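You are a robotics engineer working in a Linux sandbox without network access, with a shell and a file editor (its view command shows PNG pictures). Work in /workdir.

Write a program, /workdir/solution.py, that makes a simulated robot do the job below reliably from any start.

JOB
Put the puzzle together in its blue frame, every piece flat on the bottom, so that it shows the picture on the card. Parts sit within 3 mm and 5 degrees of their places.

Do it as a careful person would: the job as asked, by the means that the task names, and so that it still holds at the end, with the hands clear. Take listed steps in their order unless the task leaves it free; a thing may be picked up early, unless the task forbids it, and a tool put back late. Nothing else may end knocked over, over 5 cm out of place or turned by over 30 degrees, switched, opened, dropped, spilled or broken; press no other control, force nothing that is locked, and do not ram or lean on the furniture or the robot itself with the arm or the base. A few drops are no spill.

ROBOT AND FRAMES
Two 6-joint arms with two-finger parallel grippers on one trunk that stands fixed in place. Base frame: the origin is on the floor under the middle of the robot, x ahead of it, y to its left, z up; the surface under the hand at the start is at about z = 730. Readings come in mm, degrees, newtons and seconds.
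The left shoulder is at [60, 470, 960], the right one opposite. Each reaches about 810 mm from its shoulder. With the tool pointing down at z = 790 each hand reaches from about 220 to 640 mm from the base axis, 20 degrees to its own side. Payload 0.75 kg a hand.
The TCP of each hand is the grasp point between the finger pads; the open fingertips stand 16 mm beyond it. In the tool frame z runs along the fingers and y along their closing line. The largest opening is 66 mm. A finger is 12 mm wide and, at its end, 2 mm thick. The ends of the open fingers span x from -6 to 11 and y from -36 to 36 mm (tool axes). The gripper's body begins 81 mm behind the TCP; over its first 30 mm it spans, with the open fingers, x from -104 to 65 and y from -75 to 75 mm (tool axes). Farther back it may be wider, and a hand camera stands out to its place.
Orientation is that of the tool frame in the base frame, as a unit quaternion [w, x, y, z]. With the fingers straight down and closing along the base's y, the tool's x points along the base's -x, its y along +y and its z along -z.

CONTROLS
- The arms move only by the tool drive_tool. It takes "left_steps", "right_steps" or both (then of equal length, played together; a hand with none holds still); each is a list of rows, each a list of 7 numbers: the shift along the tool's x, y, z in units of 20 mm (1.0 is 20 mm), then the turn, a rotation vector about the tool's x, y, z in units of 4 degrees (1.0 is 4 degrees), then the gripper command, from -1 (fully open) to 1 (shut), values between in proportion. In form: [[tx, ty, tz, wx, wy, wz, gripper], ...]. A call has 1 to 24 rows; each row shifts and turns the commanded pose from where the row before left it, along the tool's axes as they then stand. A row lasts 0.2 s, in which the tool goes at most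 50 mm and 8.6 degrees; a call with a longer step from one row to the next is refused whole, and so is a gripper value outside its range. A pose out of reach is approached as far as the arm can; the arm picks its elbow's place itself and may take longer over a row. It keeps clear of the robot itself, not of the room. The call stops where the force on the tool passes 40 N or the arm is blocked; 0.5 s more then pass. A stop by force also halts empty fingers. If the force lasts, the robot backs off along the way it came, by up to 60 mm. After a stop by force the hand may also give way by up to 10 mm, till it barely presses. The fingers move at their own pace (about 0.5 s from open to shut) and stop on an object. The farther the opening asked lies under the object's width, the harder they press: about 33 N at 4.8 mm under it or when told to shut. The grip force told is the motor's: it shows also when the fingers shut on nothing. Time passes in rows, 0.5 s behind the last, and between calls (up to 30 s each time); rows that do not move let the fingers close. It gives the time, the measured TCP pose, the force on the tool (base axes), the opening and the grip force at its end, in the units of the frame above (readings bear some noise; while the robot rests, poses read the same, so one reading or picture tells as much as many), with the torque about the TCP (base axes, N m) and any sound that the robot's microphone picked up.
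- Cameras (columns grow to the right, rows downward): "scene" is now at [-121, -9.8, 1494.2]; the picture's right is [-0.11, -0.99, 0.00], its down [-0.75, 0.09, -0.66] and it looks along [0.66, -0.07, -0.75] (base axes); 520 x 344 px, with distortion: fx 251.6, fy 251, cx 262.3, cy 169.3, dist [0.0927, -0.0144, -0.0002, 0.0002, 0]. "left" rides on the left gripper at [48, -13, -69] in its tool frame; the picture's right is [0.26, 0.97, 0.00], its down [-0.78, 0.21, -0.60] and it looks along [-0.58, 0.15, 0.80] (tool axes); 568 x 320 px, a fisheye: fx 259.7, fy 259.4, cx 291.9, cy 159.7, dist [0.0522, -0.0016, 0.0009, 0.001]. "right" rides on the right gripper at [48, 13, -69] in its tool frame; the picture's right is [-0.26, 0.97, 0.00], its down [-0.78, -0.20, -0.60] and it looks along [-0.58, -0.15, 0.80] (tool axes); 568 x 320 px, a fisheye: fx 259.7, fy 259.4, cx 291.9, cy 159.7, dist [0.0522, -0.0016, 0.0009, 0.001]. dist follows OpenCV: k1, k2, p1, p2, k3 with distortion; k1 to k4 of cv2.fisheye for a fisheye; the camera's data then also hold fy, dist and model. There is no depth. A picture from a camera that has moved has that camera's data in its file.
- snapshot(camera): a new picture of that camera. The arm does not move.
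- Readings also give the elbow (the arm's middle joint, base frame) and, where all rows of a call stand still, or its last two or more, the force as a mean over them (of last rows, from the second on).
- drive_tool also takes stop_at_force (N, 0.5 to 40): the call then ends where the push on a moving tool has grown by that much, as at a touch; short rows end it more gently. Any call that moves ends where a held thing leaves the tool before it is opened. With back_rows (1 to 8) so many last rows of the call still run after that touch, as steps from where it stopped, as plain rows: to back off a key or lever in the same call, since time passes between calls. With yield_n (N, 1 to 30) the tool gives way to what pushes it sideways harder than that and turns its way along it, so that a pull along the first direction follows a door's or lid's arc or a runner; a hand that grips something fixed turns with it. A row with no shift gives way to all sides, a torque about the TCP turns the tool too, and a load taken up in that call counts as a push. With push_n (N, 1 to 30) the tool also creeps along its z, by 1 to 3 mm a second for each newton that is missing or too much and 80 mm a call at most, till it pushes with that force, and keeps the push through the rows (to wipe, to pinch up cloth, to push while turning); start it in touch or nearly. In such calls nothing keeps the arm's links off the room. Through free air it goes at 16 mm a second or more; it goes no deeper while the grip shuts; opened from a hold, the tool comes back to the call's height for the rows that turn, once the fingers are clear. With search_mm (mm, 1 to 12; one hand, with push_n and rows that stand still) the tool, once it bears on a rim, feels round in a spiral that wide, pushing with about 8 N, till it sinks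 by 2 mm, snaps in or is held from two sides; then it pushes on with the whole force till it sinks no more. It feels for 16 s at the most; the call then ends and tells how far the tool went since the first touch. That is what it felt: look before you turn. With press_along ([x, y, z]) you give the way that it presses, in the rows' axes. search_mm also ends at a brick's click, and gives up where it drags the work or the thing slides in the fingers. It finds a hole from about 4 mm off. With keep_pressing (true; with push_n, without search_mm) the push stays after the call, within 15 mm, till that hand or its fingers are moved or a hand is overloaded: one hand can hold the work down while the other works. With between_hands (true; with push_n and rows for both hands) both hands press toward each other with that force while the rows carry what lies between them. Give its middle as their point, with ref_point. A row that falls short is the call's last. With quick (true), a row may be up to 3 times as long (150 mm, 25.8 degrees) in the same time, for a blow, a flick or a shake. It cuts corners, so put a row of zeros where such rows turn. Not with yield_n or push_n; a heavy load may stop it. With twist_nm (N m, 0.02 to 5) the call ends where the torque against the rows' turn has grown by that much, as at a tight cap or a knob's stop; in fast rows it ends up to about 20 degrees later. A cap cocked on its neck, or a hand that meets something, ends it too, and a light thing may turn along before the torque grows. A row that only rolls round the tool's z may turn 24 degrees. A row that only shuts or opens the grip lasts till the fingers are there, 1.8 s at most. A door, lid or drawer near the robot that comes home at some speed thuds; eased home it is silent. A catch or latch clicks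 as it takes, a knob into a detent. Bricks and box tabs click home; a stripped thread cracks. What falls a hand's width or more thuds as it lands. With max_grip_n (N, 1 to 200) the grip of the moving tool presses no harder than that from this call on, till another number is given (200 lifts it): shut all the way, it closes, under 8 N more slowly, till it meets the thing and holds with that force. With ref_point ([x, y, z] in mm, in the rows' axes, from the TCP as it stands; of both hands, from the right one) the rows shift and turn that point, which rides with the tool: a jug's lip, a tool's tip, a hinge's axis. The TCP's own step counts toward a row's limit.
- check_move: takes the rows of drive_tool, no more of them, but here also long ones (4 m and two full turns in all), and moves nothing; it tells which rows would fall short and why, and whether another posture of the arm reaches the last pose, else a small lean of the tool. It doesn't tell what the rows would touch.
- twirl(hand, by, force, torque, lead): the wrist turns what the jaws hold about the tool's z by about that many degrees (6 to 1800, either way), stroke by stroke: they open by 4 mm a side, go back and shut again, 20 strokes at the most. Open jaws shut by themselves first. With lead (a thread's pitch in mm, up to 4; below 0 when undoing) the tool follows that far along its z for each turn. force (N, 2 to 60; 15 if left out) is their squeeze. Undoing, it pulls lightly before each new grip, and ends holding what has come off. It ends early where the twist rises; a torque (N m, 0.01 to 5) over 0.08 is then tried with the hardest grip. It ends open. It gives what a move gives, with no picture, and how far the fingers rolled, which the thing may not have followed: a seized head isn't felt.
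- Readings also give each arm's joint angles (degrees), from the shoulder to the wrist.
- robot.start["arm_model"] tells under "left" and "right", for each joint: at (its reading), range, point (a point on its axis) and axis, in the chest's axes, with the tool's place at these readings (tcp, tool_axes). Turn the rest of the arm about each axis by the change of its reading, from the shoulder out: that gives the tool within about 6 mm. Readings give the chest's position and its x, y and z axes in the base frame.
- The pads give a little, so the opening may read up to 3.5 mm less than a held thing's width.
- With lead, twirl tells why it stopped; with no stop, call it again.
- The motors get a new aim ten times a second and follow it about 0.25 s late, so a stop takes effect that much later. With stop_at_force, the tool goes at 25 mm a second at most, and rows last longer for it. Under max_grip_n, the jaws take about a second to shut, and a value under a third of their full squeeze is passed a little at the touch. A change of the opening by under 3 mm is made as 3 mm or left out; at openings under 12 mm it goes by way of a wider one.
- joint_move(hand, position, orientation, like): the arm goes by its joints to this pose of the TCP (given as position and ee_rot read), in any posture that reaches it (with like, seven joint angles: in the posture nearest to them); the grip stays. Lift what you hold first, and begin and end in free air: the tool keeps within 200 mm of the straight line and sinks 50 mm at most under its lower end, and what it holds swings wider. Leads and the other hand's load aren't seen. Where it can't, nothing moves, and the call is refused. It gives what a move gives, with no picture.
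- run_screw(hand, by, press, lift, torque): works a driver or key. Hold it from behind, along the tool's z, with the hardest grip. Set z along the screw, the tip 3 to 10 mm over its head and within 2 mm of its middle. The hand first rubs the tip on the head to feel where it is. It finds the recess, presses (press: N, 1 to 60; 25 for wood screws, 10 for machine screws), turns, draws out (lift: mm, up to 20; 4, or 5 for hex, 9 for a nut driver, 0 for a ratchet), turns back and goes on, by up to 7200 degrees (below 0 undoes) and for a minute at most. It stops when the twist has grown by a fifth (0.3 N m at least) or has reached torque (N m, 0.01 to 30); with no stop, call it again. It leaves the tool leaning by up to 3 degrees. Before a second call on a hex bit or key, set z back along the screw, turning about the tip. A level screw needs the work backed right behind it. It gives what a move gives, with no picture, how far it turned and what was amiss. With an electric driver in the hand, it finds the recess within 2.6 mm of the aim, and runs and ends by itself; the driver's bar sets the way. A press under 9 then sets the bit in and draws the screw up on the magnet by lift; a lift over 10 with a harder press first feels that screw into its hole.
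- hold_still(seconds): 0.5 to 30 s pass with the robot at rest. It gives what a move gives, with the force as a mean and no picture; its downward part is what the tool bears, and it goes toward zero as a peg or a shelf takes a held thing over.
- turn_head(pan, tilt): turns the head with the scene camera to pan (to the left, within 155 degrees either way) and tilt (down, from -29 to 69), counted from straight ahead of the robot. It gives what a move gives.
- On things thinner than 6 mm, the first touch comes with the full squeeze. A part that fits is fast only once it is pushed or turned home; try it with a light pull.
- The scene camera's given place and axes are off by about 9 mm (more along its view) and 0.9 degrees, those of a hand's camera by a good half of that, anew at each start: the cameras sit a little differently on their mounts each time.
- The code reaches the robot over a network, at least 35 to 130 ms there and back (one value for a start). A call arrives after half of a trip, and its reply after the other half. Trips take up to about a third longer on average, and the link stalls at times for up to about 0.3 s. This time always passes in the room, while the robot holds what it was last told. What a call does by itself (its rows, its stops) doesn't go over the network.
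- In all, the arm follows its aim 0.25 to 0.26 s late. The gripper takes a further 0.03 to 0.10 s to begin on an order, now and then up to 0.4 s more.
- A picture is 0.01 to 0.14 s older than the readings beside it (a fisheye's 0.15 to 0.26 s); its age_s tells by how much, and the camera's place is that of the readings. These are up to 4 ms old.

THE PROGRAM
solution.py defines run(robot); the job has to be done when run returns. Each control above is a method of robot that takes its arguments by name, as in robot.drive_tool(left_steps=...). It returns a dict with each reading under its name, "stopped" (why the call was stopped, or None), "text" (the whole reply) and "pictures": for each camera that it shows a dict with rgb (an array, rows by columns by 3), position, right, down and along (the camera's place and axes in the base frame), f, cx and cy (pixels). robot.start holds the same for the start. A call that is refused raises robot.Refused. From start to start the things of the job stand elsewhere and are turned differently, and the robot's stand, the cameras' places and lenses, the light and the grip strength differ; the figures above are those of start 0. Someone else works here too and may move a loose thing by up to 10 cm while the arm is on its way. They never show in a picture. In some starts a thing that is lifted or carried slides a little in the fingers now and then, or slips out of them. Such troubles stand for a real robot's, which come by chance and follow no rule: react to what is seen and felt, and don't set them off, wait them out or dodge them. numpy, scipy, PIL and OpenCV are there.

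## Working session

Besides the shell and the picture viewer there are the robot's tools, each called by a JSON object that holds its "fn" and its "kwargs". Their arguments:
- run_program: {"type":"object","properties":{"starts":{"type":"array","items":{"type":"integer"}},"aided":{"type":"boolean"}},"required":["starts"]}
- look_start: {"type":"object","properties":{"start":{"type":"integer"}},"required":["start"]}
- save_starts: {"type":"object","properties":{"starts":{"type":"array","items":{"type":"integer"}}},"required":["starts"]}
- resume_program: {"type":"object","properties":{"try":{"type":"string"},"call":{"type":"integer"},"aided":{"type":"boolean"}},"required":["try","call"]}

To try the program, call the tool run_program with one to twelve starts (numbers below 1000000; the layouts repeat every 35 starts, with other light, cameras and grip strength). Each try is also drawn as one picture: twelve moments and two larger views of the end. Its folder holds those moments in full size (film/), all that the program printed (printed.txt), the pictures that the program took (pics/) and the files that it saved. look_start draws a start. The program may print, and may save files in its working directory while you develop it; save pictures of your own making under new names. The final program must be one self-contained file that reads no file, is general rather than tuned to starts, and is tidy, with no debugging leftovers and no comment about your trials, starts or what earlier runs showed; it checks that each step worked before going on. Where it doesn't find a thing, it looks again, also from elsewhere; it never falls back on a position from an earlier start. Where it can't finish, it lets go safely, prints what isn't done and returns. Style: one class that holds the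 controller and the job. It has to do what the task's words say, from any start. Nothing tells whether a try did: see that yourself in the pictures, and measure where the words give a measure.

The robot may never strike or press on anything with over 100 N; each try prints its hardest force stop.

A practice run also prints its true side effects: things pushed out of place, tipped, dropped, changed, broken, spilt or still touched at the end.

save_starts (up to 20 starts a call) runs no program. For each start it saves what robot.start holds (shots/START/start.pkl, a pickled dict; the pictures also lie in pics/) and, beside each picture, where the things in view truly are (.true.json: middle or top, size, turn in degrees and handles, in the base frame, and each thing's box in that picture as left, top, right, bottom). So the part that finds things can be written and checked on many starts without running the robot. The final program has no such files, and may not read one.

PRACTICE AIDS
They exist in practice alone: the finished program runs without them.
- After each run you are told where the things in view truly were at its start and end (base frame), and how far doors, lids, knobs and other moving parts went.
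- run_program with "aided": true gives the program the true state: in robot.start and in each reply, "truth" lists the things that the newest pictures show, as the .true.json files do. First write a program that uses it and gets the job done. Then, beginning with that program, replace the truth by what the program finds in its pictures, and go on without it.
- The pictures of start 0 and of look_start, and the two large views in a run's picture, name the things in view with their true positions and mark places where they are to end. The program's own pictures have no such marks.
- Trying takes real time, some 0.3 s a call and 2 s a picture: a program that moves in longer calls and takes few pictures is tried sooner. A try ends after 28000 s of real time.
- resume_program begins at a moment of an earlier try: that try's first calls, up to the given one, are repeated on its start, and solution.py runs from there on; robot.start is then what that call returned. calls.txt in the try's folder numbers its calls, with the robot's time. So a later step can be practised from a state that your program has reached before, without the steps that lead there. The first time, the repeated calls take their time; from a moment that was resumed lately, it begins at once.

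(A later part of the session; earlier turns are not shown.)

```bash
cd /workdir/dev; cat src/00_head.py | cut -c1-170
```

```text
"""Assemble the harbour jigsaw in its blue frame, with two arms and their hand cameras.

Lengths are in mm and angles in degrees; a pose is a 4 x 4 matrix. The puzzle's axes start in the
middle of the finished picture's face: x to its right, y to its top, z up. Every piece is modelled
in these axes, so a piece is in its place when its pose equals the frame's.
"""
import itertools
import re
from types import SimpleNamespace

import cv2
import numpy as np
from scipy.ndimage import gaussian_filter1d
from scipy.optimize import least_squares
from scipy.spatial.transform import Rotation

# The arms.
SHOULDERS = {"left": np.array([60.0, 470.0, 960.0]), "right": np.array([60.0, -470.0, 960.0])}
UPPER_ARM, FOREARM, WRIST_TO_TCP, ELBOW_KINK = 305.9, 300.0, 199.7, 11.3
JOINT_RANGES = np.array([(-120, -50, 14, -115, 9, -171), (120, 70, 160, 115, 118, 171)])
TIP = np.array([3.0, 0.0, 16.0])  # midway between the fingers' ends, in the tool's axes
FULL_OPENING = 66.0
PLATFORM_FRONT, PLATFORM_TOP = 160.0, 845.0  # the deck that carries the arms
HAND_BODY = np.array([(x, y, z) for xs, half, zs in (((-5, 11), 36, (16,)), ((40, 75), 35, (-55, -100)),
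                                                    ((-104, 65), 75, (-81, -130)), ((-50, 50), 50, (-200,)))
                      for x in xs for y in (-half, half) for z in zs], float)

# The cut. Pieces are numbered from the bottom left, row by row.
CUTS_X, CUTS_Y = (-100, -53, 1, 49, 100), (-75, -27, 26, 75)
KNOBS_Y = ((-56, -46, -51), (4.5, 4.5, -3), (53, 53, 55.5))  # per row, on the upright cuts
KNOBS_X = ((-74, -21, 30, 72), (-81.5, -31, 30, 69.5))  # per column, on the level cuts
KNOB_RADIUS, KNOB_REACH, KNOB_NECK, HALF_GAP = 6.6, 6.92, 4.85, 0.4
THICKNESS = 16.0
PIECES, RIM = range(12), 12  # the parts of the puzzle

# The frame, the board under it and the card.
RIM_OUTER, RIM_WIDTH, RIM_Z = np.array([118, 93]), 17.5, -8.7
FRAME_BLUE = (60, 100, 170)
BOARD_Z = -21.7
FACE_HEIGHT = 760.5  # of the finished puzzle over the floor, roughly
CARD_SCALE, CARD_LEAN, CARD_HEIGHT, CARD_TOP = 1.38, 29.0, 850.0, 955.0
CARRY_HEIGHT = 800.0
LEANS = (-15, 0, 10, 18, 25, 31, 36)  # of the hand in a grip; the farther it has to reach, the more
SKEWS = ((0, 12), (0, -12), (8, 0), (-8, 0), (8, 12), (-8, -12))  # for the very edge of its reach
DETOUR_COST = 2.5  # of putting a piece down to grip it anew, in the planner's measure
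MOST_MOVES = 70
ORDER = (8, 9, 10, 11, 4, 5, 6, 7, 0, 1, 2, 3)


def turn(axis, angle):
    """Rotation matrix about the axis "x", "y" or "z"."""
    c, s = np.cos(np.radians(angle)), np.sin(np.radians(angle))
    if axis == "x":
        return np.array([[1, 0, 0], [0, c, -s], [0, s, c]])
    if axis == "y":
        return np.array([[c, 0, s], [0, 1, 0], [-s, 0, c]])
    return np.array([[c, -s, 0], [s, c, 0], [0, 0, 1]])


def pose(position=(0, 0, 0), rotation=np.eye(3)):
    matrix = np.eye(4)
    matrix[:3, :3], matrix[:3, 3] = rotation, position
    return matrix


def inverse(matrix):
    return pose(-matrix[:3, :3].T @ matrix[:3, 3], matrix[:3, :3].T)


def apply(matrix, points):
    return np.asarray(points, float) @ matrix[:3, :3].T + matrix[:3, 3]


def raised(matrix, height):
    return pose((0, 0, height)) @ matrix


def nudge(change, centre):
    """The pose that shifts by change[:3] and turns by change[3:] about a centre."""
    rotation = cv2.Rodrigues(np.radians(np.asarray(change[3:], float)))[0]
    return pose(centre - rotation @ centre + change[:3], rotation)


def change_of(matrix, centre):
    """The shift and turn that nudge() would need to make this pose."""
    angles = Rotation.from_matrix(matrix[:3, :3]).as_rotvec(degrees=True)
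    return np.r_[apply(matrix, centre) - centre, angles]


def unit(vectors):
    return vectors / (np.linalg.norm(vectors, axis=-1, keepdims=True) + 1e-12)


def grid(*axes):
    return np.stack(np.meshgrid(*axes, indexing="ij"), -1).reshape(-1, len(axes))


def sample(image, pixels, outside=0):
    pixels = np.asarray(pixels, np.float32)
    return cv2.remap(image, pixels[..., 0], pixels[..., 1], cv2.INTER_LINEAR,
                     borderValue=(outside,) * 4)


def chroma(rgb):
    """Two colour coordinates, blue to red and purple to green, that shade leaves unchanged."""
    rgb = np.asarray(rgb, np.float32)
    red, green, blue = rgb[..., 0], rgb[..., 1], rgb[..., 2]
    total = red + green + blue + 20
    return np.stack([(red - blue) / total, 0.58 * (2 * green - red - blue) / total], -1)


def likeness(seen, expected):
    """From 1 down to 0: how well a chroma fits the expected one, which glare may have paled."""
    share = (seen * expected).sum(-1) / ((expected ** 2).sum(-1) + 1e-6)
    miss = seen - np.clip(share, 0.45, 1.3)[..., None] * expected
    return np.exp(-(miss ** 2).sum(-1) / 0.09 ** 2)


def oval(x, y, half_x, half_y):
    angles = np.linspace(0, 2 * np.pi, 64, endpoint=False)
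    return np.c_[x + half_x * np.cos(angles), y + half_y * np.sin(angles)]


def spiral(middle, radius):
    """A track of one and a half widening turns that ends in its middle."""
    angles, radii = np.arange(13) * np.pi / 4, np.r_[np.linspace(radius - 0.5, radius + 0.5, 12), 0]
    return middle + radii[:, None] * np.c_[np.cos(angles), np.sin(angles)]


def box(left, bottom, right, top):
    return np.array([(left, bottom), (right, bottom), (right, top), (left, top)], float)


def harbour_shapes():
    """The picture as coloured polygons from back to front, to be laid over sky and sea."""
    white, red, yellow = (250, 250, 250), (220, 48, 42), (250, 205, 30)
    orange, brown = (248, 145, 28), (80, 55, 40)
    shapes = [(None, box(-100, -75, 100, -12)),
              ((132, 102, 178), [(-100, -12), (-14, -12), (-32, 10.8), (-56, 4.4), (-80, 14.9),
                                 (-100, 5.8)]),
              (yellow, oval(-73.5, 48.05, 10.6, 10.6))]
    along = np.linspace(0, 20, 21)
    swell = np.c_[along, -1.1 * np.sin(0.6 * along)]
    wave = np.r_[swell - (0, 0.5), swell[::-1] + (0, 0.5)]
    shapes += [(white, wave + start) for start in (
        (-86, -21), (-62, -33), (12, -39), (-88, -51), (-64, -63), (-14, -57), (10, -69), (-12, -27))]
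    ray = np.array([(12, -2.3), (22.3, 0), (12, 2.3)])
    shapes += [(orange, ray @ turn("z", angle)[:2, :2] + (-73.5, 48.05))
               for angle in range(0, 360, 30)]
    shapes += [(white, oval(*cloud)) for cloud in (
        (-34, 55.5, 9.1, 6.9), (-23, 60, 10.9, 8.4), (-12, 54.7, 9.1, 6.9),
        (84, 21, 7.1, 5.4), (93, 24, 9, 6.9))]
    shapes += [(colour, oval(28, 52.4, half, 17.9)) for colour, half in (
        (red, 17), (yellow, 12.8), (red, 8.3), (yellow, 4))]
    shapes += [((140, 85, 42), box(24, 20.3, 32.1, 27)),
               ((82, 172, 72), [(20, -75), (100, -75), (100, -24), (76, -18), (50, -24), (32, -45)]),
               ((240, 215, 145), [(8, -75), (48, -75), (40.2, -63), (26, -54)])]
    for stripe in range(6):
        levels = np.array([stripe, stripe + 1]) / 6
        (top, bottom), (upper, lower) = 40.25 - 70.4 * levels, 6.45 + 3.65 * levels
        shapes.append((red if stripe % 2 else white, [(68 - lower, bottom), (68 + lower, bottom),
                                                    (68 + upper, top), (68 - upper, top)]))
    shapes += [((255, 228, 50), box(63, 40.25, 73.15, 49.3)),
               ((52, 52, 68), [(60, 49.3), (76, 49.3), (68.1, 60)])]
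    shapes += [((205, 48, 35), [(-48.1, -48.3), (-9, -48.3), (-0.2, -34.5), (-55.8, -34.5)]),
               (brown, box(-28.5, -34.5, -27.4, 30)),
               ((255, 250, 235), [(-26.1, -30.1), (2.5, -30.1), (-26.1, 28.3)]),
               ((250, 162, 28), [(-53.1, -30.1), (-29.8, -30.1), (-29.8, 18.3)]),
               (orange, oval(-78, -56.25, 12, 6.9)),
               (orange, [(-69.6, -56.25), (-57.7, -63), (-57.7, -49.5)]),
               (brown, oval(-84.5, -54.9, 1.25, 1.25))]
    for x, y in ((80, -42), (60, -51), (86, -61.4)):
        shapes += [((212, 62, 160), oval(x + 3.4 * np.cos(angle), y + 3.4 * np.sin(angle), 2.25, 2.25))
                   for angle in np.arange(6) * np.pi / 3]
        shapes.append(((255, 218, 60), oval(x, y, 1.9, 1.9)))
    return [(colour, np.array(corners, float)) for colour, corners in shapes]


def paint(image, corners, colour):
    """Fill a polygon on an image of the puzzle, which has 8 pixels to the mm."""
    pixels = (corners * (8, -8) + (799.5, 599.5)) * 16
    cv2.fillPoly(image, [np.round(pixels).astype(np.int32)], colour, shift=4)
    return image


def painted(image, points):
    """What an image of the puzzle holds at these points."""
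    pixels = np.round(points[..., :2] * (8, -8) + (799.5, 599.5)).astype(int)
    columns, rows = np.clip(pixels[..., 0], 0, 1599), np.clip(pixels[..., 1], 0, 1199)
    return image[rows, columns].astype(np.float32)


def harbour_picture():
    picture = np.zeros((1200, 1600, 3), np.uint8)
    picture[:696] = np.linspace((110, 185, 240), (225, 240, 245), 696)[:, None]
    picture[696:] = np.linspace((50, 160, 205), (25, 85, 170), 504)[:, None]
    for colour, corners in harbour_shapes():
        if colour:
            paint(picture, corners, colour)
    return picture


def piece_sides(piece):
    """The bottom, right, top and left side of a piece.

    Each is (outward normal, distance of the cut along it, joint). The joint is None on the border,
    else (its point on the cut, 1 for a knob or -1 for a socket, the neighbouring piece).
    """
    row, column = divmod(piece, 4)
    (left, right), (bottom, top) = CUTS_X[column:column + 2], CUTS_Y[row:row + 2]
    sideways = -1 if (row + column) % 2 else 1
    joints = (((KNOBS_X[row - 1][column], bottom), -sideways, piece - 4) if row > 0 else None,
              ((right, KNOBS_Y[row][column]), sideways, piece + 1) if column < 3 else None,
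              ((KNOBS_X[row][column], top), -sideways, piece + 4) if row < 2 else None,
              ((left, KNOBS_Y[row][column - 1]), sideways, piece - 1) if column > 0 else None)
    normals = np.array([(0.0, -1.0), (1.0, 0.0), (0.0, 1.0), (-1.0, 0.0)])
    return list(zip(normals, (-bottom, right, top, -left), joints))


def piece_outline(piece):
    """The piece's outline as an anticlockwise polygon."""
    sides, corners = piece_sides(piece), []
    for (normal, distance, joint), (ahead, end, _) in zip(sides, sides[1:] + sides[:1]):
        if joint:
            point, kind, _ = joint
            radius, neck = KNOB_RADIUS - kind * HALF_GAP, KNOB_NECK - kind * HALF_GAP
            arc = np.linspace(-1, 1, 41)[:, None] * (np.pi - np.arcsin(neck / radius))
            foot = point - HALF_GAP * normal
            head = (point + radius * np.sin(arc) * ahead
                    + kind * (KNOB_REACH + radius * np.cos(arc)) * normal)
            corners += [foot - neck * ahead, *head, foot + neck * ahead]
        corners.append((distance - HALF_GAP) * normal + (end - HALF_GAP) * ahead)
    return np.array(corners)


def along_polygon(corners, spacing):
    """Evenly spaced points on an anticlockwise polygon, and the outward normals there."""
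    closed = np.r_[corners, corners[:1]]
    lengths = np.r_[0, np.cumsum(np.linalg.norm(np.diff(closed, axis=0), axis=1))]
    stops = np.arange(spacing / 2, lengths[-1], spacing)
    before, points, after = (np.stack([np.interp(stops + shift, lengths, closed[:, axis])
                                       for axis in (0, 1)], -1) for shift in (-0.8, 0, 0.8))
    smooth = (unit(points - before) * unit(after - points)).sum(1) > 0.95
    return points[smooth], unit(after - before)[smooth, ::-1] * (1, -1)


def make_edges(points, normals, inner, outer=None, z=0.0):
    """Edge samples: place, direction, outward normal and the chroma on either side.

    The outer chroma is NaN on an outline, where anything may lie beside the edge. A seam is an
    outline next to another piece, which shows as a dark line.
    """
    count = len(points)
    edges = np.zeros(count, [("point", float, 3), ("ahead", float, 3), ("normal", float, 3),
                             ("inner", float, 2), ("outer", float, 2), ("part", int), ("seam", bool)])
    edges["point"], edges["normal"] = np.c_[points, np.full(count, z)], np.c_[normals, np.zeros(count)]
    edges["ahead"] = np.cross((0, 0, 1), edges["normal"])
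    edges["inner"], edges["outer"] = chroma(inner), np.nan if outer is None else chroma(outer)
    return edges


def moved(edges, matrix):
    edges = edges.copy()
    edges["point"] = apply(matrix, edges["point"])
    for field in ("ahead", "normal"):
        edges[field] = edges[field] @ matrix[:3, :3].T
    return edges


def even_colour(picture, points, normals):
    """The colour just beside edge points, and whether it stays the same a little further on."""
    aside = normals[:, ::-1] * (1, -1)
    near = painted(picture, points + 0.3 * normals)
    others = [painted(picture, points + out * normals + side * aside)
              for out, side in ((0.9, 0), (1.5, 0), (0.7, 0.9), (0.7, -0.9))]
    return near, np.abs(others - near).max((0, 2)) < 12


def picture_edges(picture):
    """The clean colour edges inside the picture."""
    edges = []
    for _, corners in harbour_shapes():
        points, normals = along_polygon(corners, 1.5)
        inner, even_inside = even_colour(picture, points, -normals)
        outer, even_outside = even_colour(picture, points, normals)
        keep = even_inside & even_outside & (np.abs(inner - outer).max(1) > 45)
        edges.append(make_edges(points[keep], normals[keep], inner[keep], outer[keep]))
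    return np.concatenate(edges)


def piece_model(piece, picture, inside_edges):
    outline = piece_outline(piece)
    mask = paint(np.zeros(picture.shape[:2], np.uint8), outline, 1)
    points, normals = along_polygon(outline, 1.5)
    colour, even = even_colour(picture, points, -normals)
    own = painted(cv2.erode(mask, np.ones((25, 25)), borderValue=0), inside_edges["point"]) > 0
    edges = np.r_[make_edges(points[even], normals[even], colour[even]), inside_edges[own]]
    edges["part"] = piece
    row, column = divmod(piece, 4)
    return SimpleNamespace(
        outline=np.c_[outline, np.zeros(len(outline))], mask=mask, edges=edges,
        shallow_grips=piece_grips(piece, 5.5, LEANS),
        deep_grips=piece_grips(piece, 9.0, LEANS) + piece_grips(piece, 8.5, LEANS[-2:], SKEWS),
        centre=np.array([np.mean(CUTS_X[column:column + 2]), np.mean(CUTS_Y[row:row + 2]), 0]))


def forward(hand, joints):
    """The tool's pose at these joint angles."""
    waist = turn("z", joints[0])
    forearm = waist @ turn("y", joints[1] + joints[2] - 90)
    tool = forearm @ turn("x", joints[3]) @ turn("y", joints[4]) @ turn("x", joints[5]) @ turn("y", 90)
    upper = waist @ turn("y", joints[1] + ELBOW_KINK)[:, 2]
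    return pose(SHOULDERS[hand] + UPPER_ARM * upper + FOREARM * forearm[:, 0]
                + WRIST_TO_TCP * tool[:, 2], tool)


def backward(hand, tool):
    """The joint angles for a pose of the tool; the arm is stretched straight if it is too far."""
    wrist = tool[:3, 3] - WRIST_TO_TCP * tool[:3, 2] - SHOULDERS[hand]
    radius, distance = np.hypot(*wrist[:2]), np.linalg.norm(wrist)
    bend = (UPPER_ARM ** 2 + distance ** 2 - FOREARM ** 2) / (2 * UPPER_ARM * distance)
    upper = np.arctan2(radius, wrist[2]) - np.arccos(min(bend, 1))
    dip = np.degrees(np.arctan2(UPPER_ARM * np.cos(upper) - wrist[2],
                                radius - UPPER_ARM * np.sin(upper)))
    waist, shoulder = np.degrees(np.arctan2(wrist[1], wrist[0])), np.degrees(upper) - ELBOW_KINK
    rest = (turn("z", waist) @ turn("y", dip)).T @ tool[:3, :3] @ turn("y", -90)
    wrist_joints = np.degrees([np.arctan2(rest[1, 0], -rest[2, 0]),
                               np.arccos(np.clip(rest[0, 0], -1, 1)),
                               np.arctan2(rest[0, 1], rest[0, 2])])
    return np.r_[waist, shoulder, dip + 90 - shoulder, wrist_joints]


def dead_band(joints):
    """How far each joint's aim has to come back before the joint follows it the other way."""
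    return np.array([0.28, 1.0 + max(joints[1] - 35, 0) / 28, 0.7, 0.24, 0.4, 0.2])


def project(view, points):
    """The pixels at which a fisheye view shows these points."""
    local = apply(inverse(view.camera), points)
    radius = np.hypot(local[..., 0], local[..., 1]) + 1e-9
    angle = np.arctan2(radius, local[..., 2])
    scale = angle * np.polyval(view.distortion, np.minimum(angle, 1.5) ** 2) / radius
    return view.middle + view.focal * scale[..., None] * local[..., :2]


def finger_line(edge, opening, side, lengths):
    """Points on a finger's edge, in the tool's axes, at these distances from its start."""
    start, slope = {"end": ((7.8, 0, 16), (-1, 0, 0)),
                    "back": ((-1.9, 0, 16), (-0.355, 0.097, -1)),
                    "front": ((7.8, 2.28, 16), (0.208, 0.417, -1))}[edge]
    return (np.add(start, (0, opening / 2, 0)) + np.outer(lengths, slope)) * (1, side, 1)


def finger_edges(opening):
    """The fingers' silhouette near their ends."""
    parts = []
    for side in (1, -1):
        for edge, lengths, outward in (("end", np.linspace(1.5, 8.2, 10), (0, 0, 1)),
                                       ("back", np.linspace(2, 32, 16), (-1, 0, 0)),
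                                       ("front", np.linspace(2, 25, 16), (0.3, side, 0))):
            points = finger_line(edge, opening, side, lengths)
            edges = make_edges(points[:, :2], points[:, :2], (1, 1, 1))
            edges["point"], edges["ahead"], edges["normal"] = points, unit(points[1] - points[0]), outward
            parts.append(edges)
    return np.concatenate(parts)


def colour_features(hue):
    """Blue, warm and green channels that are about zero on the board, the table and bare card."""
    warmth, green = hue[..., 0], hue[..., 1]
    features = np.stack([np.maximum(0.03 - warmth, 0), np.maximum(warmth - 0.27, 0),
                         green - np.clip(green, -0.04, 0.06)], -1)
    return np.tanh(features * 4).astype(np.float32)


def upright(heading, lean=0.0):
    """The tool pointing down with its camera on the side `heading`; lean tips it that way."""
    return turn("z", heading) @ turn("x", 180) @ turn("y", lean)


def piece_grips(piece, depth, leans, skews=((0, 0),)):
    """Ways to pinch a piece by the top of two flat sides, beside its knobs and sockets.

    A skew is a sideways tilt and a turn of the hand; the piece swings into line as the fingers shut.
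    """
    sides, grips = piece_sides(piece), []
    for first in (0, 1):
        (across, far, joint), (_, near, other) = sides[first], sides[first + 2]
        along, end, start = sides[first + 1][0], sides[first + 1][1], -sides[first - 1][1]
        joints = [each for each in (joint, other) if each]
        knobs = any(kind > 0 for _, kind, _ in joints)
        offsets = np.arange(0, (end - start) / 2 - 5, 0.5)
        for direction in (1, -1):
            clear = [offset for offset in offsets * direction
                     if all(abs((start + end) / 2 + offset - along @ point) >= (17.5 if knobs else 11)
                            for point, _, _ in joints)]
            if not clear:
                continue
            spot = across * (far - near) / 2 + along * ((start + end) / 2 + clear[0])
            for facing, lean, (tilt, yaw) in itertools.product((along, -along), leans, skews):
                rotation = upright(np.degrees(np.arctan2(facing[1], facing[0])), lean)
                tip = np.r_[spot, 5 * abs(np.sin(np.radians(lean))) - depth]
                square = pose(tip - rotation @ TIP, rotation)
                tool = nudge((0, 0, 0, *(tilt * facing), yaw), tip) @ square
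                cost = (abs(clear[0]) / 10 + 2 * knobs + (clear[0] * facing @ along < 0) * 0.3
                        + (abs(lean - 7) / 18) ** 2 + 2 * (lean < 0) + abs(tilt) / 2 + abs(yaw) / 4)
                grips.append(SimpleNamespace(tool=tool, swing=inverse(square) @ tool, facing=facing,
                                             width=far + near - 2 * HALF_GAP, cost=cost))
    return grips
```

```bash
cd /workdir/dev; cat src/10_motion.py src/30_survey.py
```

```text
class PuzzleJob:
    """The controller of both arms, what their cameras make out, and the job's steps."""

    def __init__(self, robot):
        self.robot = robot
        self.picture = harbour_picture()
        self.inside_edges = picture_edges(self.picture)
        self.models = [piece_model(piece, self.picture, self.inside_edges) for piece in PIECES]
        self.rim_edges = make_edges(*along_polygon(box(*-RIM_OUTER, *RIM_OUTER), 2), FRAME_BLUE, z=RIM_Z)
        self.rim_edges["part"] = RIM
        self.templates = self.make_templates()
        self.frame = None  # its pose, level
        self.puzzle = None  # its pose as the arm at work sees it from close by
        self.card = None  # the pose of its picture
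        self.loose = {}  # piece: where it was last seen, and how surely
        self.placed = {}  # piece: its pose in the frame
        self.failures = []  # grips that didn't work
        self.checks = []  # pieces that needed a closer look
        self.arms = {hand: SimpleNamespace(
            hand=hand, offsets=np.zeros(6), lead=np.full(6, 0.25), command=-1.0, tints=[], held=None,
            parked=False) for hand in SHOULDERS}
        self.take_readings(robot.start)
        for arm in self.arms.values():
            arm.aim = arm.joints.copy()
            shot = robot.start["pictures"][arm.hand]
            axes = np.array([shot["right"], shot["down"], shot["along"]]).T
            camera = pose(shot["position"], Rotation.from_matrix(axes).as_matrix())
            arm.mount = inverse(self.tool(arm)) @ camera

    # ---- Moving the arms ----

    def take_readings(self, reply):
        for hand, arm in self.arms.items():
            rotation = Rotation.from_quat(np.roll(reply[f"{hand}_ee_rot"], -1)).as_matrix()
            arm.joints = backward(hand, pose(reply[f"{hand}_position"], rotation))
            arm.opening = reply[f"{hand}_gripper_width"]

    def tool(self, arm):
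        """Where the tool truly is: the readings, less the joints' estimated errors."""
        return forward(arm.hand, arm.joints + arm.offsets)

    def drive(self, arm, aims, rest=1):
        """Lead the commanded pose through these joint aims. False if the arm was stopped."""
        poses = [forward(arm.hand, joints) for joints in [arm.aim, *aims]]
        rows = self.rows_between(poses, arm.command) + [[0] * 6 + [arm.command]] * rest
        for first in range(0, len(rows), 24):
            reply = self.robot.drive_tool(**{f"{arm.hand}_steps": rows[first:first + 24]})
            self.take_readings(reply)
            if reply["stopped"] or "short" in reply["text"]:
                arm.aim = arm.joints.copy()
                return False
        arm.aim = aims[-1] if aims else arm.aim
        return True

    @staticmethod
    def rows_between(poses, command):
        steps = [change_of(inverse(a) @ b, np.zeros(3)) for a, b in zip(poses, poses[1:])]
        return [[*(step[:3] / 20).tolist(), *(step[3:] / 4).tolist(), command] for step in steps]

    def set_opening(self, arm, opening):
        arm.command = float(np.clip(1 - 2 * opening / FULL_OPENING, -1, 1))
        self.drive(arm, [], rest=2)

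    def step(self, arm, goal, pace=12.0, learn=0.5):
        """A short straight move to a true pose, allowing for the friction in each joint.

        arm.lead is how far an aim has to be ahead of a joint that turns forward. It learns from a
        share of what the move missed, which should be none where the hand may touch something.
        """
        target = backward(arm.hand, goal) - arm.offsets
        needed = target - arm.joints
        heading = np.sign(needed) * (abs(needed) > (0.02, 0.06, 0.05, 0.06, 0.06, 0.15))
        start = arm.joints + arm.lead + (heading - 1) / 2 * dead_band(target)
        change = change_of(goal @ inverse(self.tool(arm)), goal[:3, 3])
        count = int(max(np.linalg.norm(change[:3]) / pace, np.linalg.norm(change[3:]) / 4)) + 1
        finished = self.drive(arm, [start + needed * part / count for part in range(1, count + 1)])
        arm.lead = arm.lead + learn * finished * np.clip(target - arm.joints, -0.8, 0.8)
        return finished

    def rub(self, arm, point, press, track):
        """Bear down with a point of the hand by about `press` newtons and slide it along a track of
        level shifts. Waist and wrist alone do the sliding, so that the push stays the same."""
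        local, band = apply(inverse(self.tool(arm)), point), dead_band(arm.joints)
        slopes = np.stack([apply(forward(arm.hand, arm.joints + arm.offsets + 0.01 * axis), local) - point
                           for axis in np.eye(6)], 1) * 100
        levers = np.r_[0, -slopes[2, 1:3], 0, 0, 0]
        middle = arm.joints + arm.lead - band / 2 * (1, 0, 1, 1, 1, 1) + press * levers / (levers @ levers)
        turns = np.zeros((len(track) + 1, 6))
        turns[1:, [0, 4]] = np.linalg.lstsq(slopes[:2, [0, 4]], np.transpose(track), rcond=0.05)[0].T
        return self.drive(arm, list(middle + turns[1:] + np.sign(np.diff(turns, axis=0)) * band / 2), rest=0)

    def clearance(self, tool):
        """How far the hand stays from the card."""
        body = apply(tool, HAND_BODY)
        if self.card is None:
            return max(body[:, 2].min() - CARD_TOP, 500 - body[:, 0].max())
        local = apply(inverse(self.card), body)
        return max(body[:, 2].min() - CARD_TOP, local[:, 2].min(),
                   local[:, 0].min() - 155, -155 - local[:, 0].max())

    def reachable(self, hand, tool, margin):
        """The joint angles for a pose if they keep a margin from their limits, else None."""
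        joints = backward(hand, tool)
        room = np.r_[joints - JOINT_RANGES[0], JOINT_RANGES[1] - joints + self.arms[hand].offsets]
        return joints if room.min() > margin else None

    def leg(self, hand, start, end):
        """Joint angles that take the fingertips straight from pose to pose, or None."""
        first, last = backward(hand, start), backward(hand, end)
        tips = apply(start, TIP), apply(end, TIP)
        swing = np.linalg.norm(change_of(end @ inverse(start), TIP)[3:])
        count = int(max(np.linalg.norm(tips[1] - tips[0]) / 35, swing / 7)) + 1
        least_room = min(10, self.clearance(start), self.clearance(end)) - 1
        while True:
            tools = [start]
            for part in np.arange(1, count + 1) / count:
                rotation = forward(hand, first + part * (last - first))[:3, :3]
                tools.append(pose(tips[0] + part * (tips[1] - tips[0]) - rotation @ TIP, rotation))
            rows = np.array(self.rows_between(tools, 0))
            if np.linalg.norm(rows[:, 3:6], axis=1).max() < 1.8:
                break
            count += 1 + count // 8
        path = [self.reachable(hand, tool, 1.0) for tool in tools[1:]]
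        blocked = any(joints is None for joints in path)
        return None if blocked or min(map(self.clearance, tools)) < least_room else path

    def route(self, hand, start, goal):
        """A path that rises clear of the pieces, crosses over and comes down, or None."""
        def above(tool, height):
            return raised(tool, max(0.0, height - apply(tool, TIP)[2]))

        def drawn_in(tool):
            joints = backward(hand, tool)
            joints[1:5] = 20, 95, 0, 65
            return forward(hand, joints)

        up, over = above(start, CARRY_HEIGHT), above(goal, CARRY_HEIGHT)
        for detour in ([], [above(up, 880), above(over, 880)], [drawn_in(goal)],
                       [drawn_in(start), drawn_in(goal)]):
            stops = [start, up, *detour, over, goal]
            legs = [self.leg(hand, a, b) for a, b in zip(stops, stops[1:]) if not np.allclose(a, b)]
            if all(legs):
                return [joints for leg in legs for joints in leg]
        return None

    def travel(self, arm, goal):
        """Take the tool to a true pose, with the other arm out of the way."""
        self.make_way(arm)
        arm.parked = False
        return self.follow(arm, self.route(arm.hand, self.tool(arm), goal))

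    def make_way(self, arm):
        for other in self.arms.values():
            if other is not arm and not other.parked:
                self.park(other)

    def follow(self, arm, path):
        if not path:
            return path is not None
        path = np.array([arm.joints] + [joints - arm.offsets for joints in path])
        aims, heading = [], np.zeros(6)
        for joints, change in zip(path[1:], np.diff(path, axis=0)):
            heading = np.where(abs(change) > 0.05, np.sign(change), heading)
            aims.append(joints + arm.lead + (heading - 1) / 2 * dead_band(joints))
        finished = self.drive(arm, aims)
        arm.lead = np.clip(arm.lead + 0.7 * finished * (path[-1] - arm.joints), -2.5, 2.5)
        return finished

    def park(self, arm):
        joints = np.array([-8 if arm.hand == "left" else -12, 0, 95, 0, 80, 0], float)
        joints[5] = np.clip(arm.joints[5], -100, 100)
        goal = forward(arm.hand, joints)
        arm.parked = self.follow(arm, self.route(arm.hand, self.tool(arm), goal))

    def viewpoints(self, arm, target, distance, leans):
        """Reachable tool poses whose camera has a point in clear view, by heading and lean."""
        sight = np.array([-np.sin(np.radians(17)), 0, np.cos(np.radians(17))])
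        found = {}
        for heading, lean in itertools.product(range(-180, 180, 45), leans):
            rotation = upright(heading, lean)
            tool = pose(target - rotation @ (arm.mount[:3, 3] + distance * sight), rotation)
            if (self.reachable(arm.hand, tool, 8.0) is not None and self.clearance(tool) > 20
                    and apply(tool, HAND_BODY)[:, 0].min() > 175):
                found[heading, lean] = tool
        return found

    # ---- Getting to know the arms and the table ----

    def calibrate_mount(self, arm, view):
        """Find where the camera sits on the hand from how it sees the fingertips."""
        edges, tool = finger_edges(arm.opening), self.tool(arm)
        view = SimpleNamespace(**{**vars(view), "free": np.ones_like(view.free)})
        light = np.minimum(view.rgb.max(2), 130) / 130
        aside = np.cross(edges["ahead"], unit(edges["point"] - arm.mount[:3, 3]))
        aside = unit(aside * (aside * edges["normal"]).sum(1, keepdims=True))
        sight = arm.mount[:3, :3] @ np.diag([1, 1, 2])
        poses = np.array([tool @ pose(sight @ shift) for shift in grid(*[np.arange(-10, 11)] * 3)])
        start = self.best_pose(view, light, np.r_[edges["point"] + 1.3 * aside, edges["point"] - 1.3 * aside],
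                               np.repeat([[1.0], [-1.0]], len(edges), 0), poses)
        fit = self.fit(view, edges, start, (4, 4, 4, 0.4, 0.4, 0.4), (5, 3, 2, 2), self.dark_edges)
        if fit.support > 0.8:
            arm.mount = inverse(fit.pose) @ view.camera
        return fit.support > 0.8

    def find_fingertips(self):
        """Calibrate both cameras' mounts, over the light table where the first picture won't do."""
        def over_table(arm):
            self.set_opening(arm, FULL_OPENING)
            for heading, (x, y) in itertools.product((180, 90, -90), ((400, 100), (380, 250))):
                tool = pose((x, y if arm.hand == "left" else -y - 250, 840), upright(heading))
                if self.travel(arm, tool) and self.calibrate_mount(arm, self.look(arm)):
                    return True
            return False

        unknown = [arm for hand, arm in self.arms.items()
                   if not self.calibrate_mount(arm, self.make_view(arm, self.robot.start["pictures"][hand]))]
        return all(over_table(arm) for arm in unknown)

    def sight_frame(self, arm, sightings, near, spread):
        """Look for the frame from where the arm is, and refine the arms' joint errors by it."""
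        view = self.look(arm)
        fit = self.find_frame(view, near, spread)
        if fit:
            sightings.append((arm, arm.joints, inverse(view.camera) @ fit.pose))
            self.solve_offsets(sightings)
        return view, fit

    def solve_offsets(self, sightings):
        """The joint errors and the frame's pose that make all sightings of it agree."""
        def unpack(values):
            offsets = dict(zip(self.arms, values[:12].reshape(2, 6)))
            return offsets, pose(values[12:15], turn("z", values[15]))

        def misses(values):
            offsets, frame = unpack(values)
            parts = [values[:12] / np.tile((1.2, 0.8, 0.8, 3, 2, 2.5), 2),
                     [(values[14] - FACE_HEIGHT) / 3, (values[15] + 90) / 4]]
            for arm, joints, seen in sightings:
                found = forward(arm.hand, joints + offsets[arm.hand]) @ arm.mount @ seen
                parts.append(change_of(inverse(frame) @ found, np.zeros(3)) / (2, 2, 1, 0.4, 0.4, 0.3))
            return np.concatenate(parts)

        arm, joints, seen = sightings[-1]
        guess = (forward(arm.hand, joints + arm.offsets) @ arm.mount @ seen)[:3, 3]
        values = least_squares(misses, np.r_[np.zeros(12), guess, -90], loss="soft_l1", f_scale=2).x
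        offsets, self.frame = unpack(values)
        for hand, arm in self.arms.items():
            arm.offsets = offsets[hand]

    def calibrate(self):
        """View the frame from several postures of each arm. The views, or None if it isn't found."""
        right, sightings, views = self.arms["right"], [], []
        for arm in self.arms.values():
            self.set_opening(arm, FULL_OPENING)
        for x, y in ((400, -180), (330, -80), (450, -300), (330, -400), (400, 0)):
            near = pose((x, y, FACE_HEIGHT), turn("z", -90))
            spots = self.viewpoints(right, near[:3, 3], 380, (15, 30, 45))
            if spots and self.travel(right, min(spots.values(), key=lambda tool: self.effort(right, tool))):
                view, fit = self.sight_frame(right, sightings, near, 150)
                if fit:
                    views.append(view)
                    break
        else:
            return None
        for arm in (right, self.arms["left"]):
            spots = self.viewpoints(arm, self.frame[:3, 3], 350, (0, 15, 30, 45, 60))
            if len(spots) < 6:
                spots = self.viewpoints(arm, self.frame[:3, 3], 430, (15, 30, 40, 50, 60))
            for tool in self.spread_out(arm, list(spots.values()), 4):
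                if self.travel(arm, tool):
                    views.append(self.sight_frame(arm, sightings, self.frame, 70)[0])
            self.seek_card(views)
        return [self.refresh(view) for view in views]

    def seek_card(self, views):
        """Find the card in these views, or else in new ones of the room behind the frame."""
        for view in views:
            if self.card is None:
                self.card = self.find_card(self.refresh(view))
        for aside, variant in itertools.product((0, 150, -150), (0, 1)):
            if self.card is None:
                view = self.view_spot(apply(self.frame, (aside, 300, 60)), 400, variant, (45, 60, 75))
                self.card = self.find_card(view) if view else None

    def relocate(self, arm):
        """Find the frame again after it has been moved. False if it isn't found."""
        spots = self.viewpoints(arm, self.frame[:3, 3], 330, (0, 15, 30, 45))
        for tool in sorted(spots.values(), key=lambda tool: self.effort(arm, tool))[:9:3]:
            if not self.travel(arm, tool):
                continue
            view = self.look(arm)
            if arm.held and not self.sight_held(arm, view):
                return False
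            fit = self.find_frame(view, self.frame, 120)
            if fit:
                x, y, _, _, _, yaw = change_of(inverse(self.frame) @ fit.pose, np.zeros(3))
                self.note("RELOCATED", x, y, yaw)
                self.frame = self.frame @ pose((x, y, 0), turn("z", yaw))
                return True
        return False

    def effort(self, arm, tool):
        """Roughly how long the way to a pose is, in degrees of the joints."""
        return np.abs(backward(arm.hand, tool) - arm.joints) @ (2, 1, 1, 0.5, 0.5, 1)

    def spread_out(self, arm, tools, count):
        """Up to `count` of these poses that differ most, in an order that saves turning."""
        postures = np.array([backward(arm.hand, tool) for tool in tools]).reshape(-1, 6)
        weighted, chosen = postures * (2, 1, 1, 1, 1, 0.6), []
        for _ in range(min(count, len(tools))):
            others = weighted[chosen] if chosen else weighted.mean(0, keepdims=True)
            chosen.append(np.linalg.norm(weighted[:, None] - others, axis=2).min(1).argmax())
        chosen.sort(key=lambda index: postures[index, 5], reverse=bool(arm.joints[5] > 0))
        return [tools[index] for index in chosen]

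    def refresh(self, view):
        """Place an earlier view's camera by what is now known of its arm."""
        view.camera = forward(view.arm.hand, view.joints + view.arm.offsets) @ view.arm.mount
        return view

    def centre_of(self, piece):
        return apply(self.loose[piece].pose, self.models[piece].centre)

    def note_pieces(self, view, middle, half):
        """Enter the loose pieces that a view shows in an area. The fits, by piece."""
        wanted = [piece for piece in PIECES if piece not in self.placed
                  and not any(arm.held and arm.held.piece == piece for arm in self.arms.values())]
        found = []
        for score, piece, start in self.match_pieces(view, middle, half, wanted, False) if wanted else ():
            fit = self.fit_piece(view, piece, start, coarse=score > 0.75)
            if fit.support > 0.35:
                found.append((score + 0.3 * fit.support, piece, fit))
        fits = {}
        for quality, piece, fit in sorted(found, key=lambda each: -each[0]):
            centre = apply(fit.pose, self.models[piece].centre)
            rivals = [other for other in self.loose
                      if (other == piece) != (np.linalg.norm(self.centre_of(other) - centre) < 30)]
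            if piece in fits or quality < 0.9 or any(
                    other in fits or self.loose[other].quality > quality for other in rivals):
                continue
            for other in rivals:
                del self.loose[other]
            fits[piece], doubt = fit, fit.doubt[:3].max() + fit.doubt[3:].max()
            known = self.loose.get(piece)
            if known is None or doubt < known.doubt:
                self.loose[piece] = SimpleNamespace(pose=fit.pose, quality=quality, doubt=doubt)
            self.loose[piece].quality = max(quality, known.quality if known else 0)
        return fits

    def note_fallen(self, view, piece, middle):
        """Enter a piece that a view shows on top of other things near a spot. False if it doesn't."""
        fits = [self.fit_piece(view, piece, start)
                for _, _, start in self.match_pieces(view, middle, (120, 120), [piece], True)[:6]]
        self.note("FALLEN", piece, [round(fit.support, 2) for fit in fits])
        best = max(fits, key=lambda fit: fit.support, default=None)
        if best and best.support > 0.5:
            self.loose[piece] = SimpleNamespace(pose=best.pose, quality=1.0 + 0.3 * best.support, doubt=0.0)
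        return piece in self.loose

    def view_spot(self, target, distance, variant=0, leans=(0, 15, 30, 45)):
        """Look at a point with the nearer arm that can; variants look from other sides."""
        for arm in sorted(self.arms.values(), key=lambda arm: np.linalg.norm(SHOULDERS[arm.hand] - target)):
            spots = self.viewpoints(arm, target, distance, leans)
            ranked = sorted(spots, key=lambda key: self.effort(arm, spots[key]) + 5 * abs(key[1] - 15))
            if ranked and self.travel(arm, spots[ranked[3 * variant % len(ranked)]]):
                return self.look(arm)
        return None

    def survey(self, wanted):
        """Look over the table, from new sides each round, till these pieces are surely found."""
        def missing():
            return [piece for piece in wanted if piece not in self.placed
                    and (piece not in self.loose or self.loose[piece].quality < (1.0, 0.9)[variant > 0])]

        stations = [(-290, -130), (-350, 0), (-290, 140), (0, 160), (290, 140), (350, 0), (290, -130),
                    (0, -130)]
        if self.arms["left"].parked:
            stations.reverse()
        for variant in range(3):
            for x, y in stations:
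                if not missing():
                    return
                target = apply(self.frame, (x, y, 0))
                target[0] = max(target[0], 250)
                view = self.view_spot(target, 300, variant)
                if view:
                    self.note_pieces(view, self.frame[:2, 3], (300, 500))
            stations.reverse()
```

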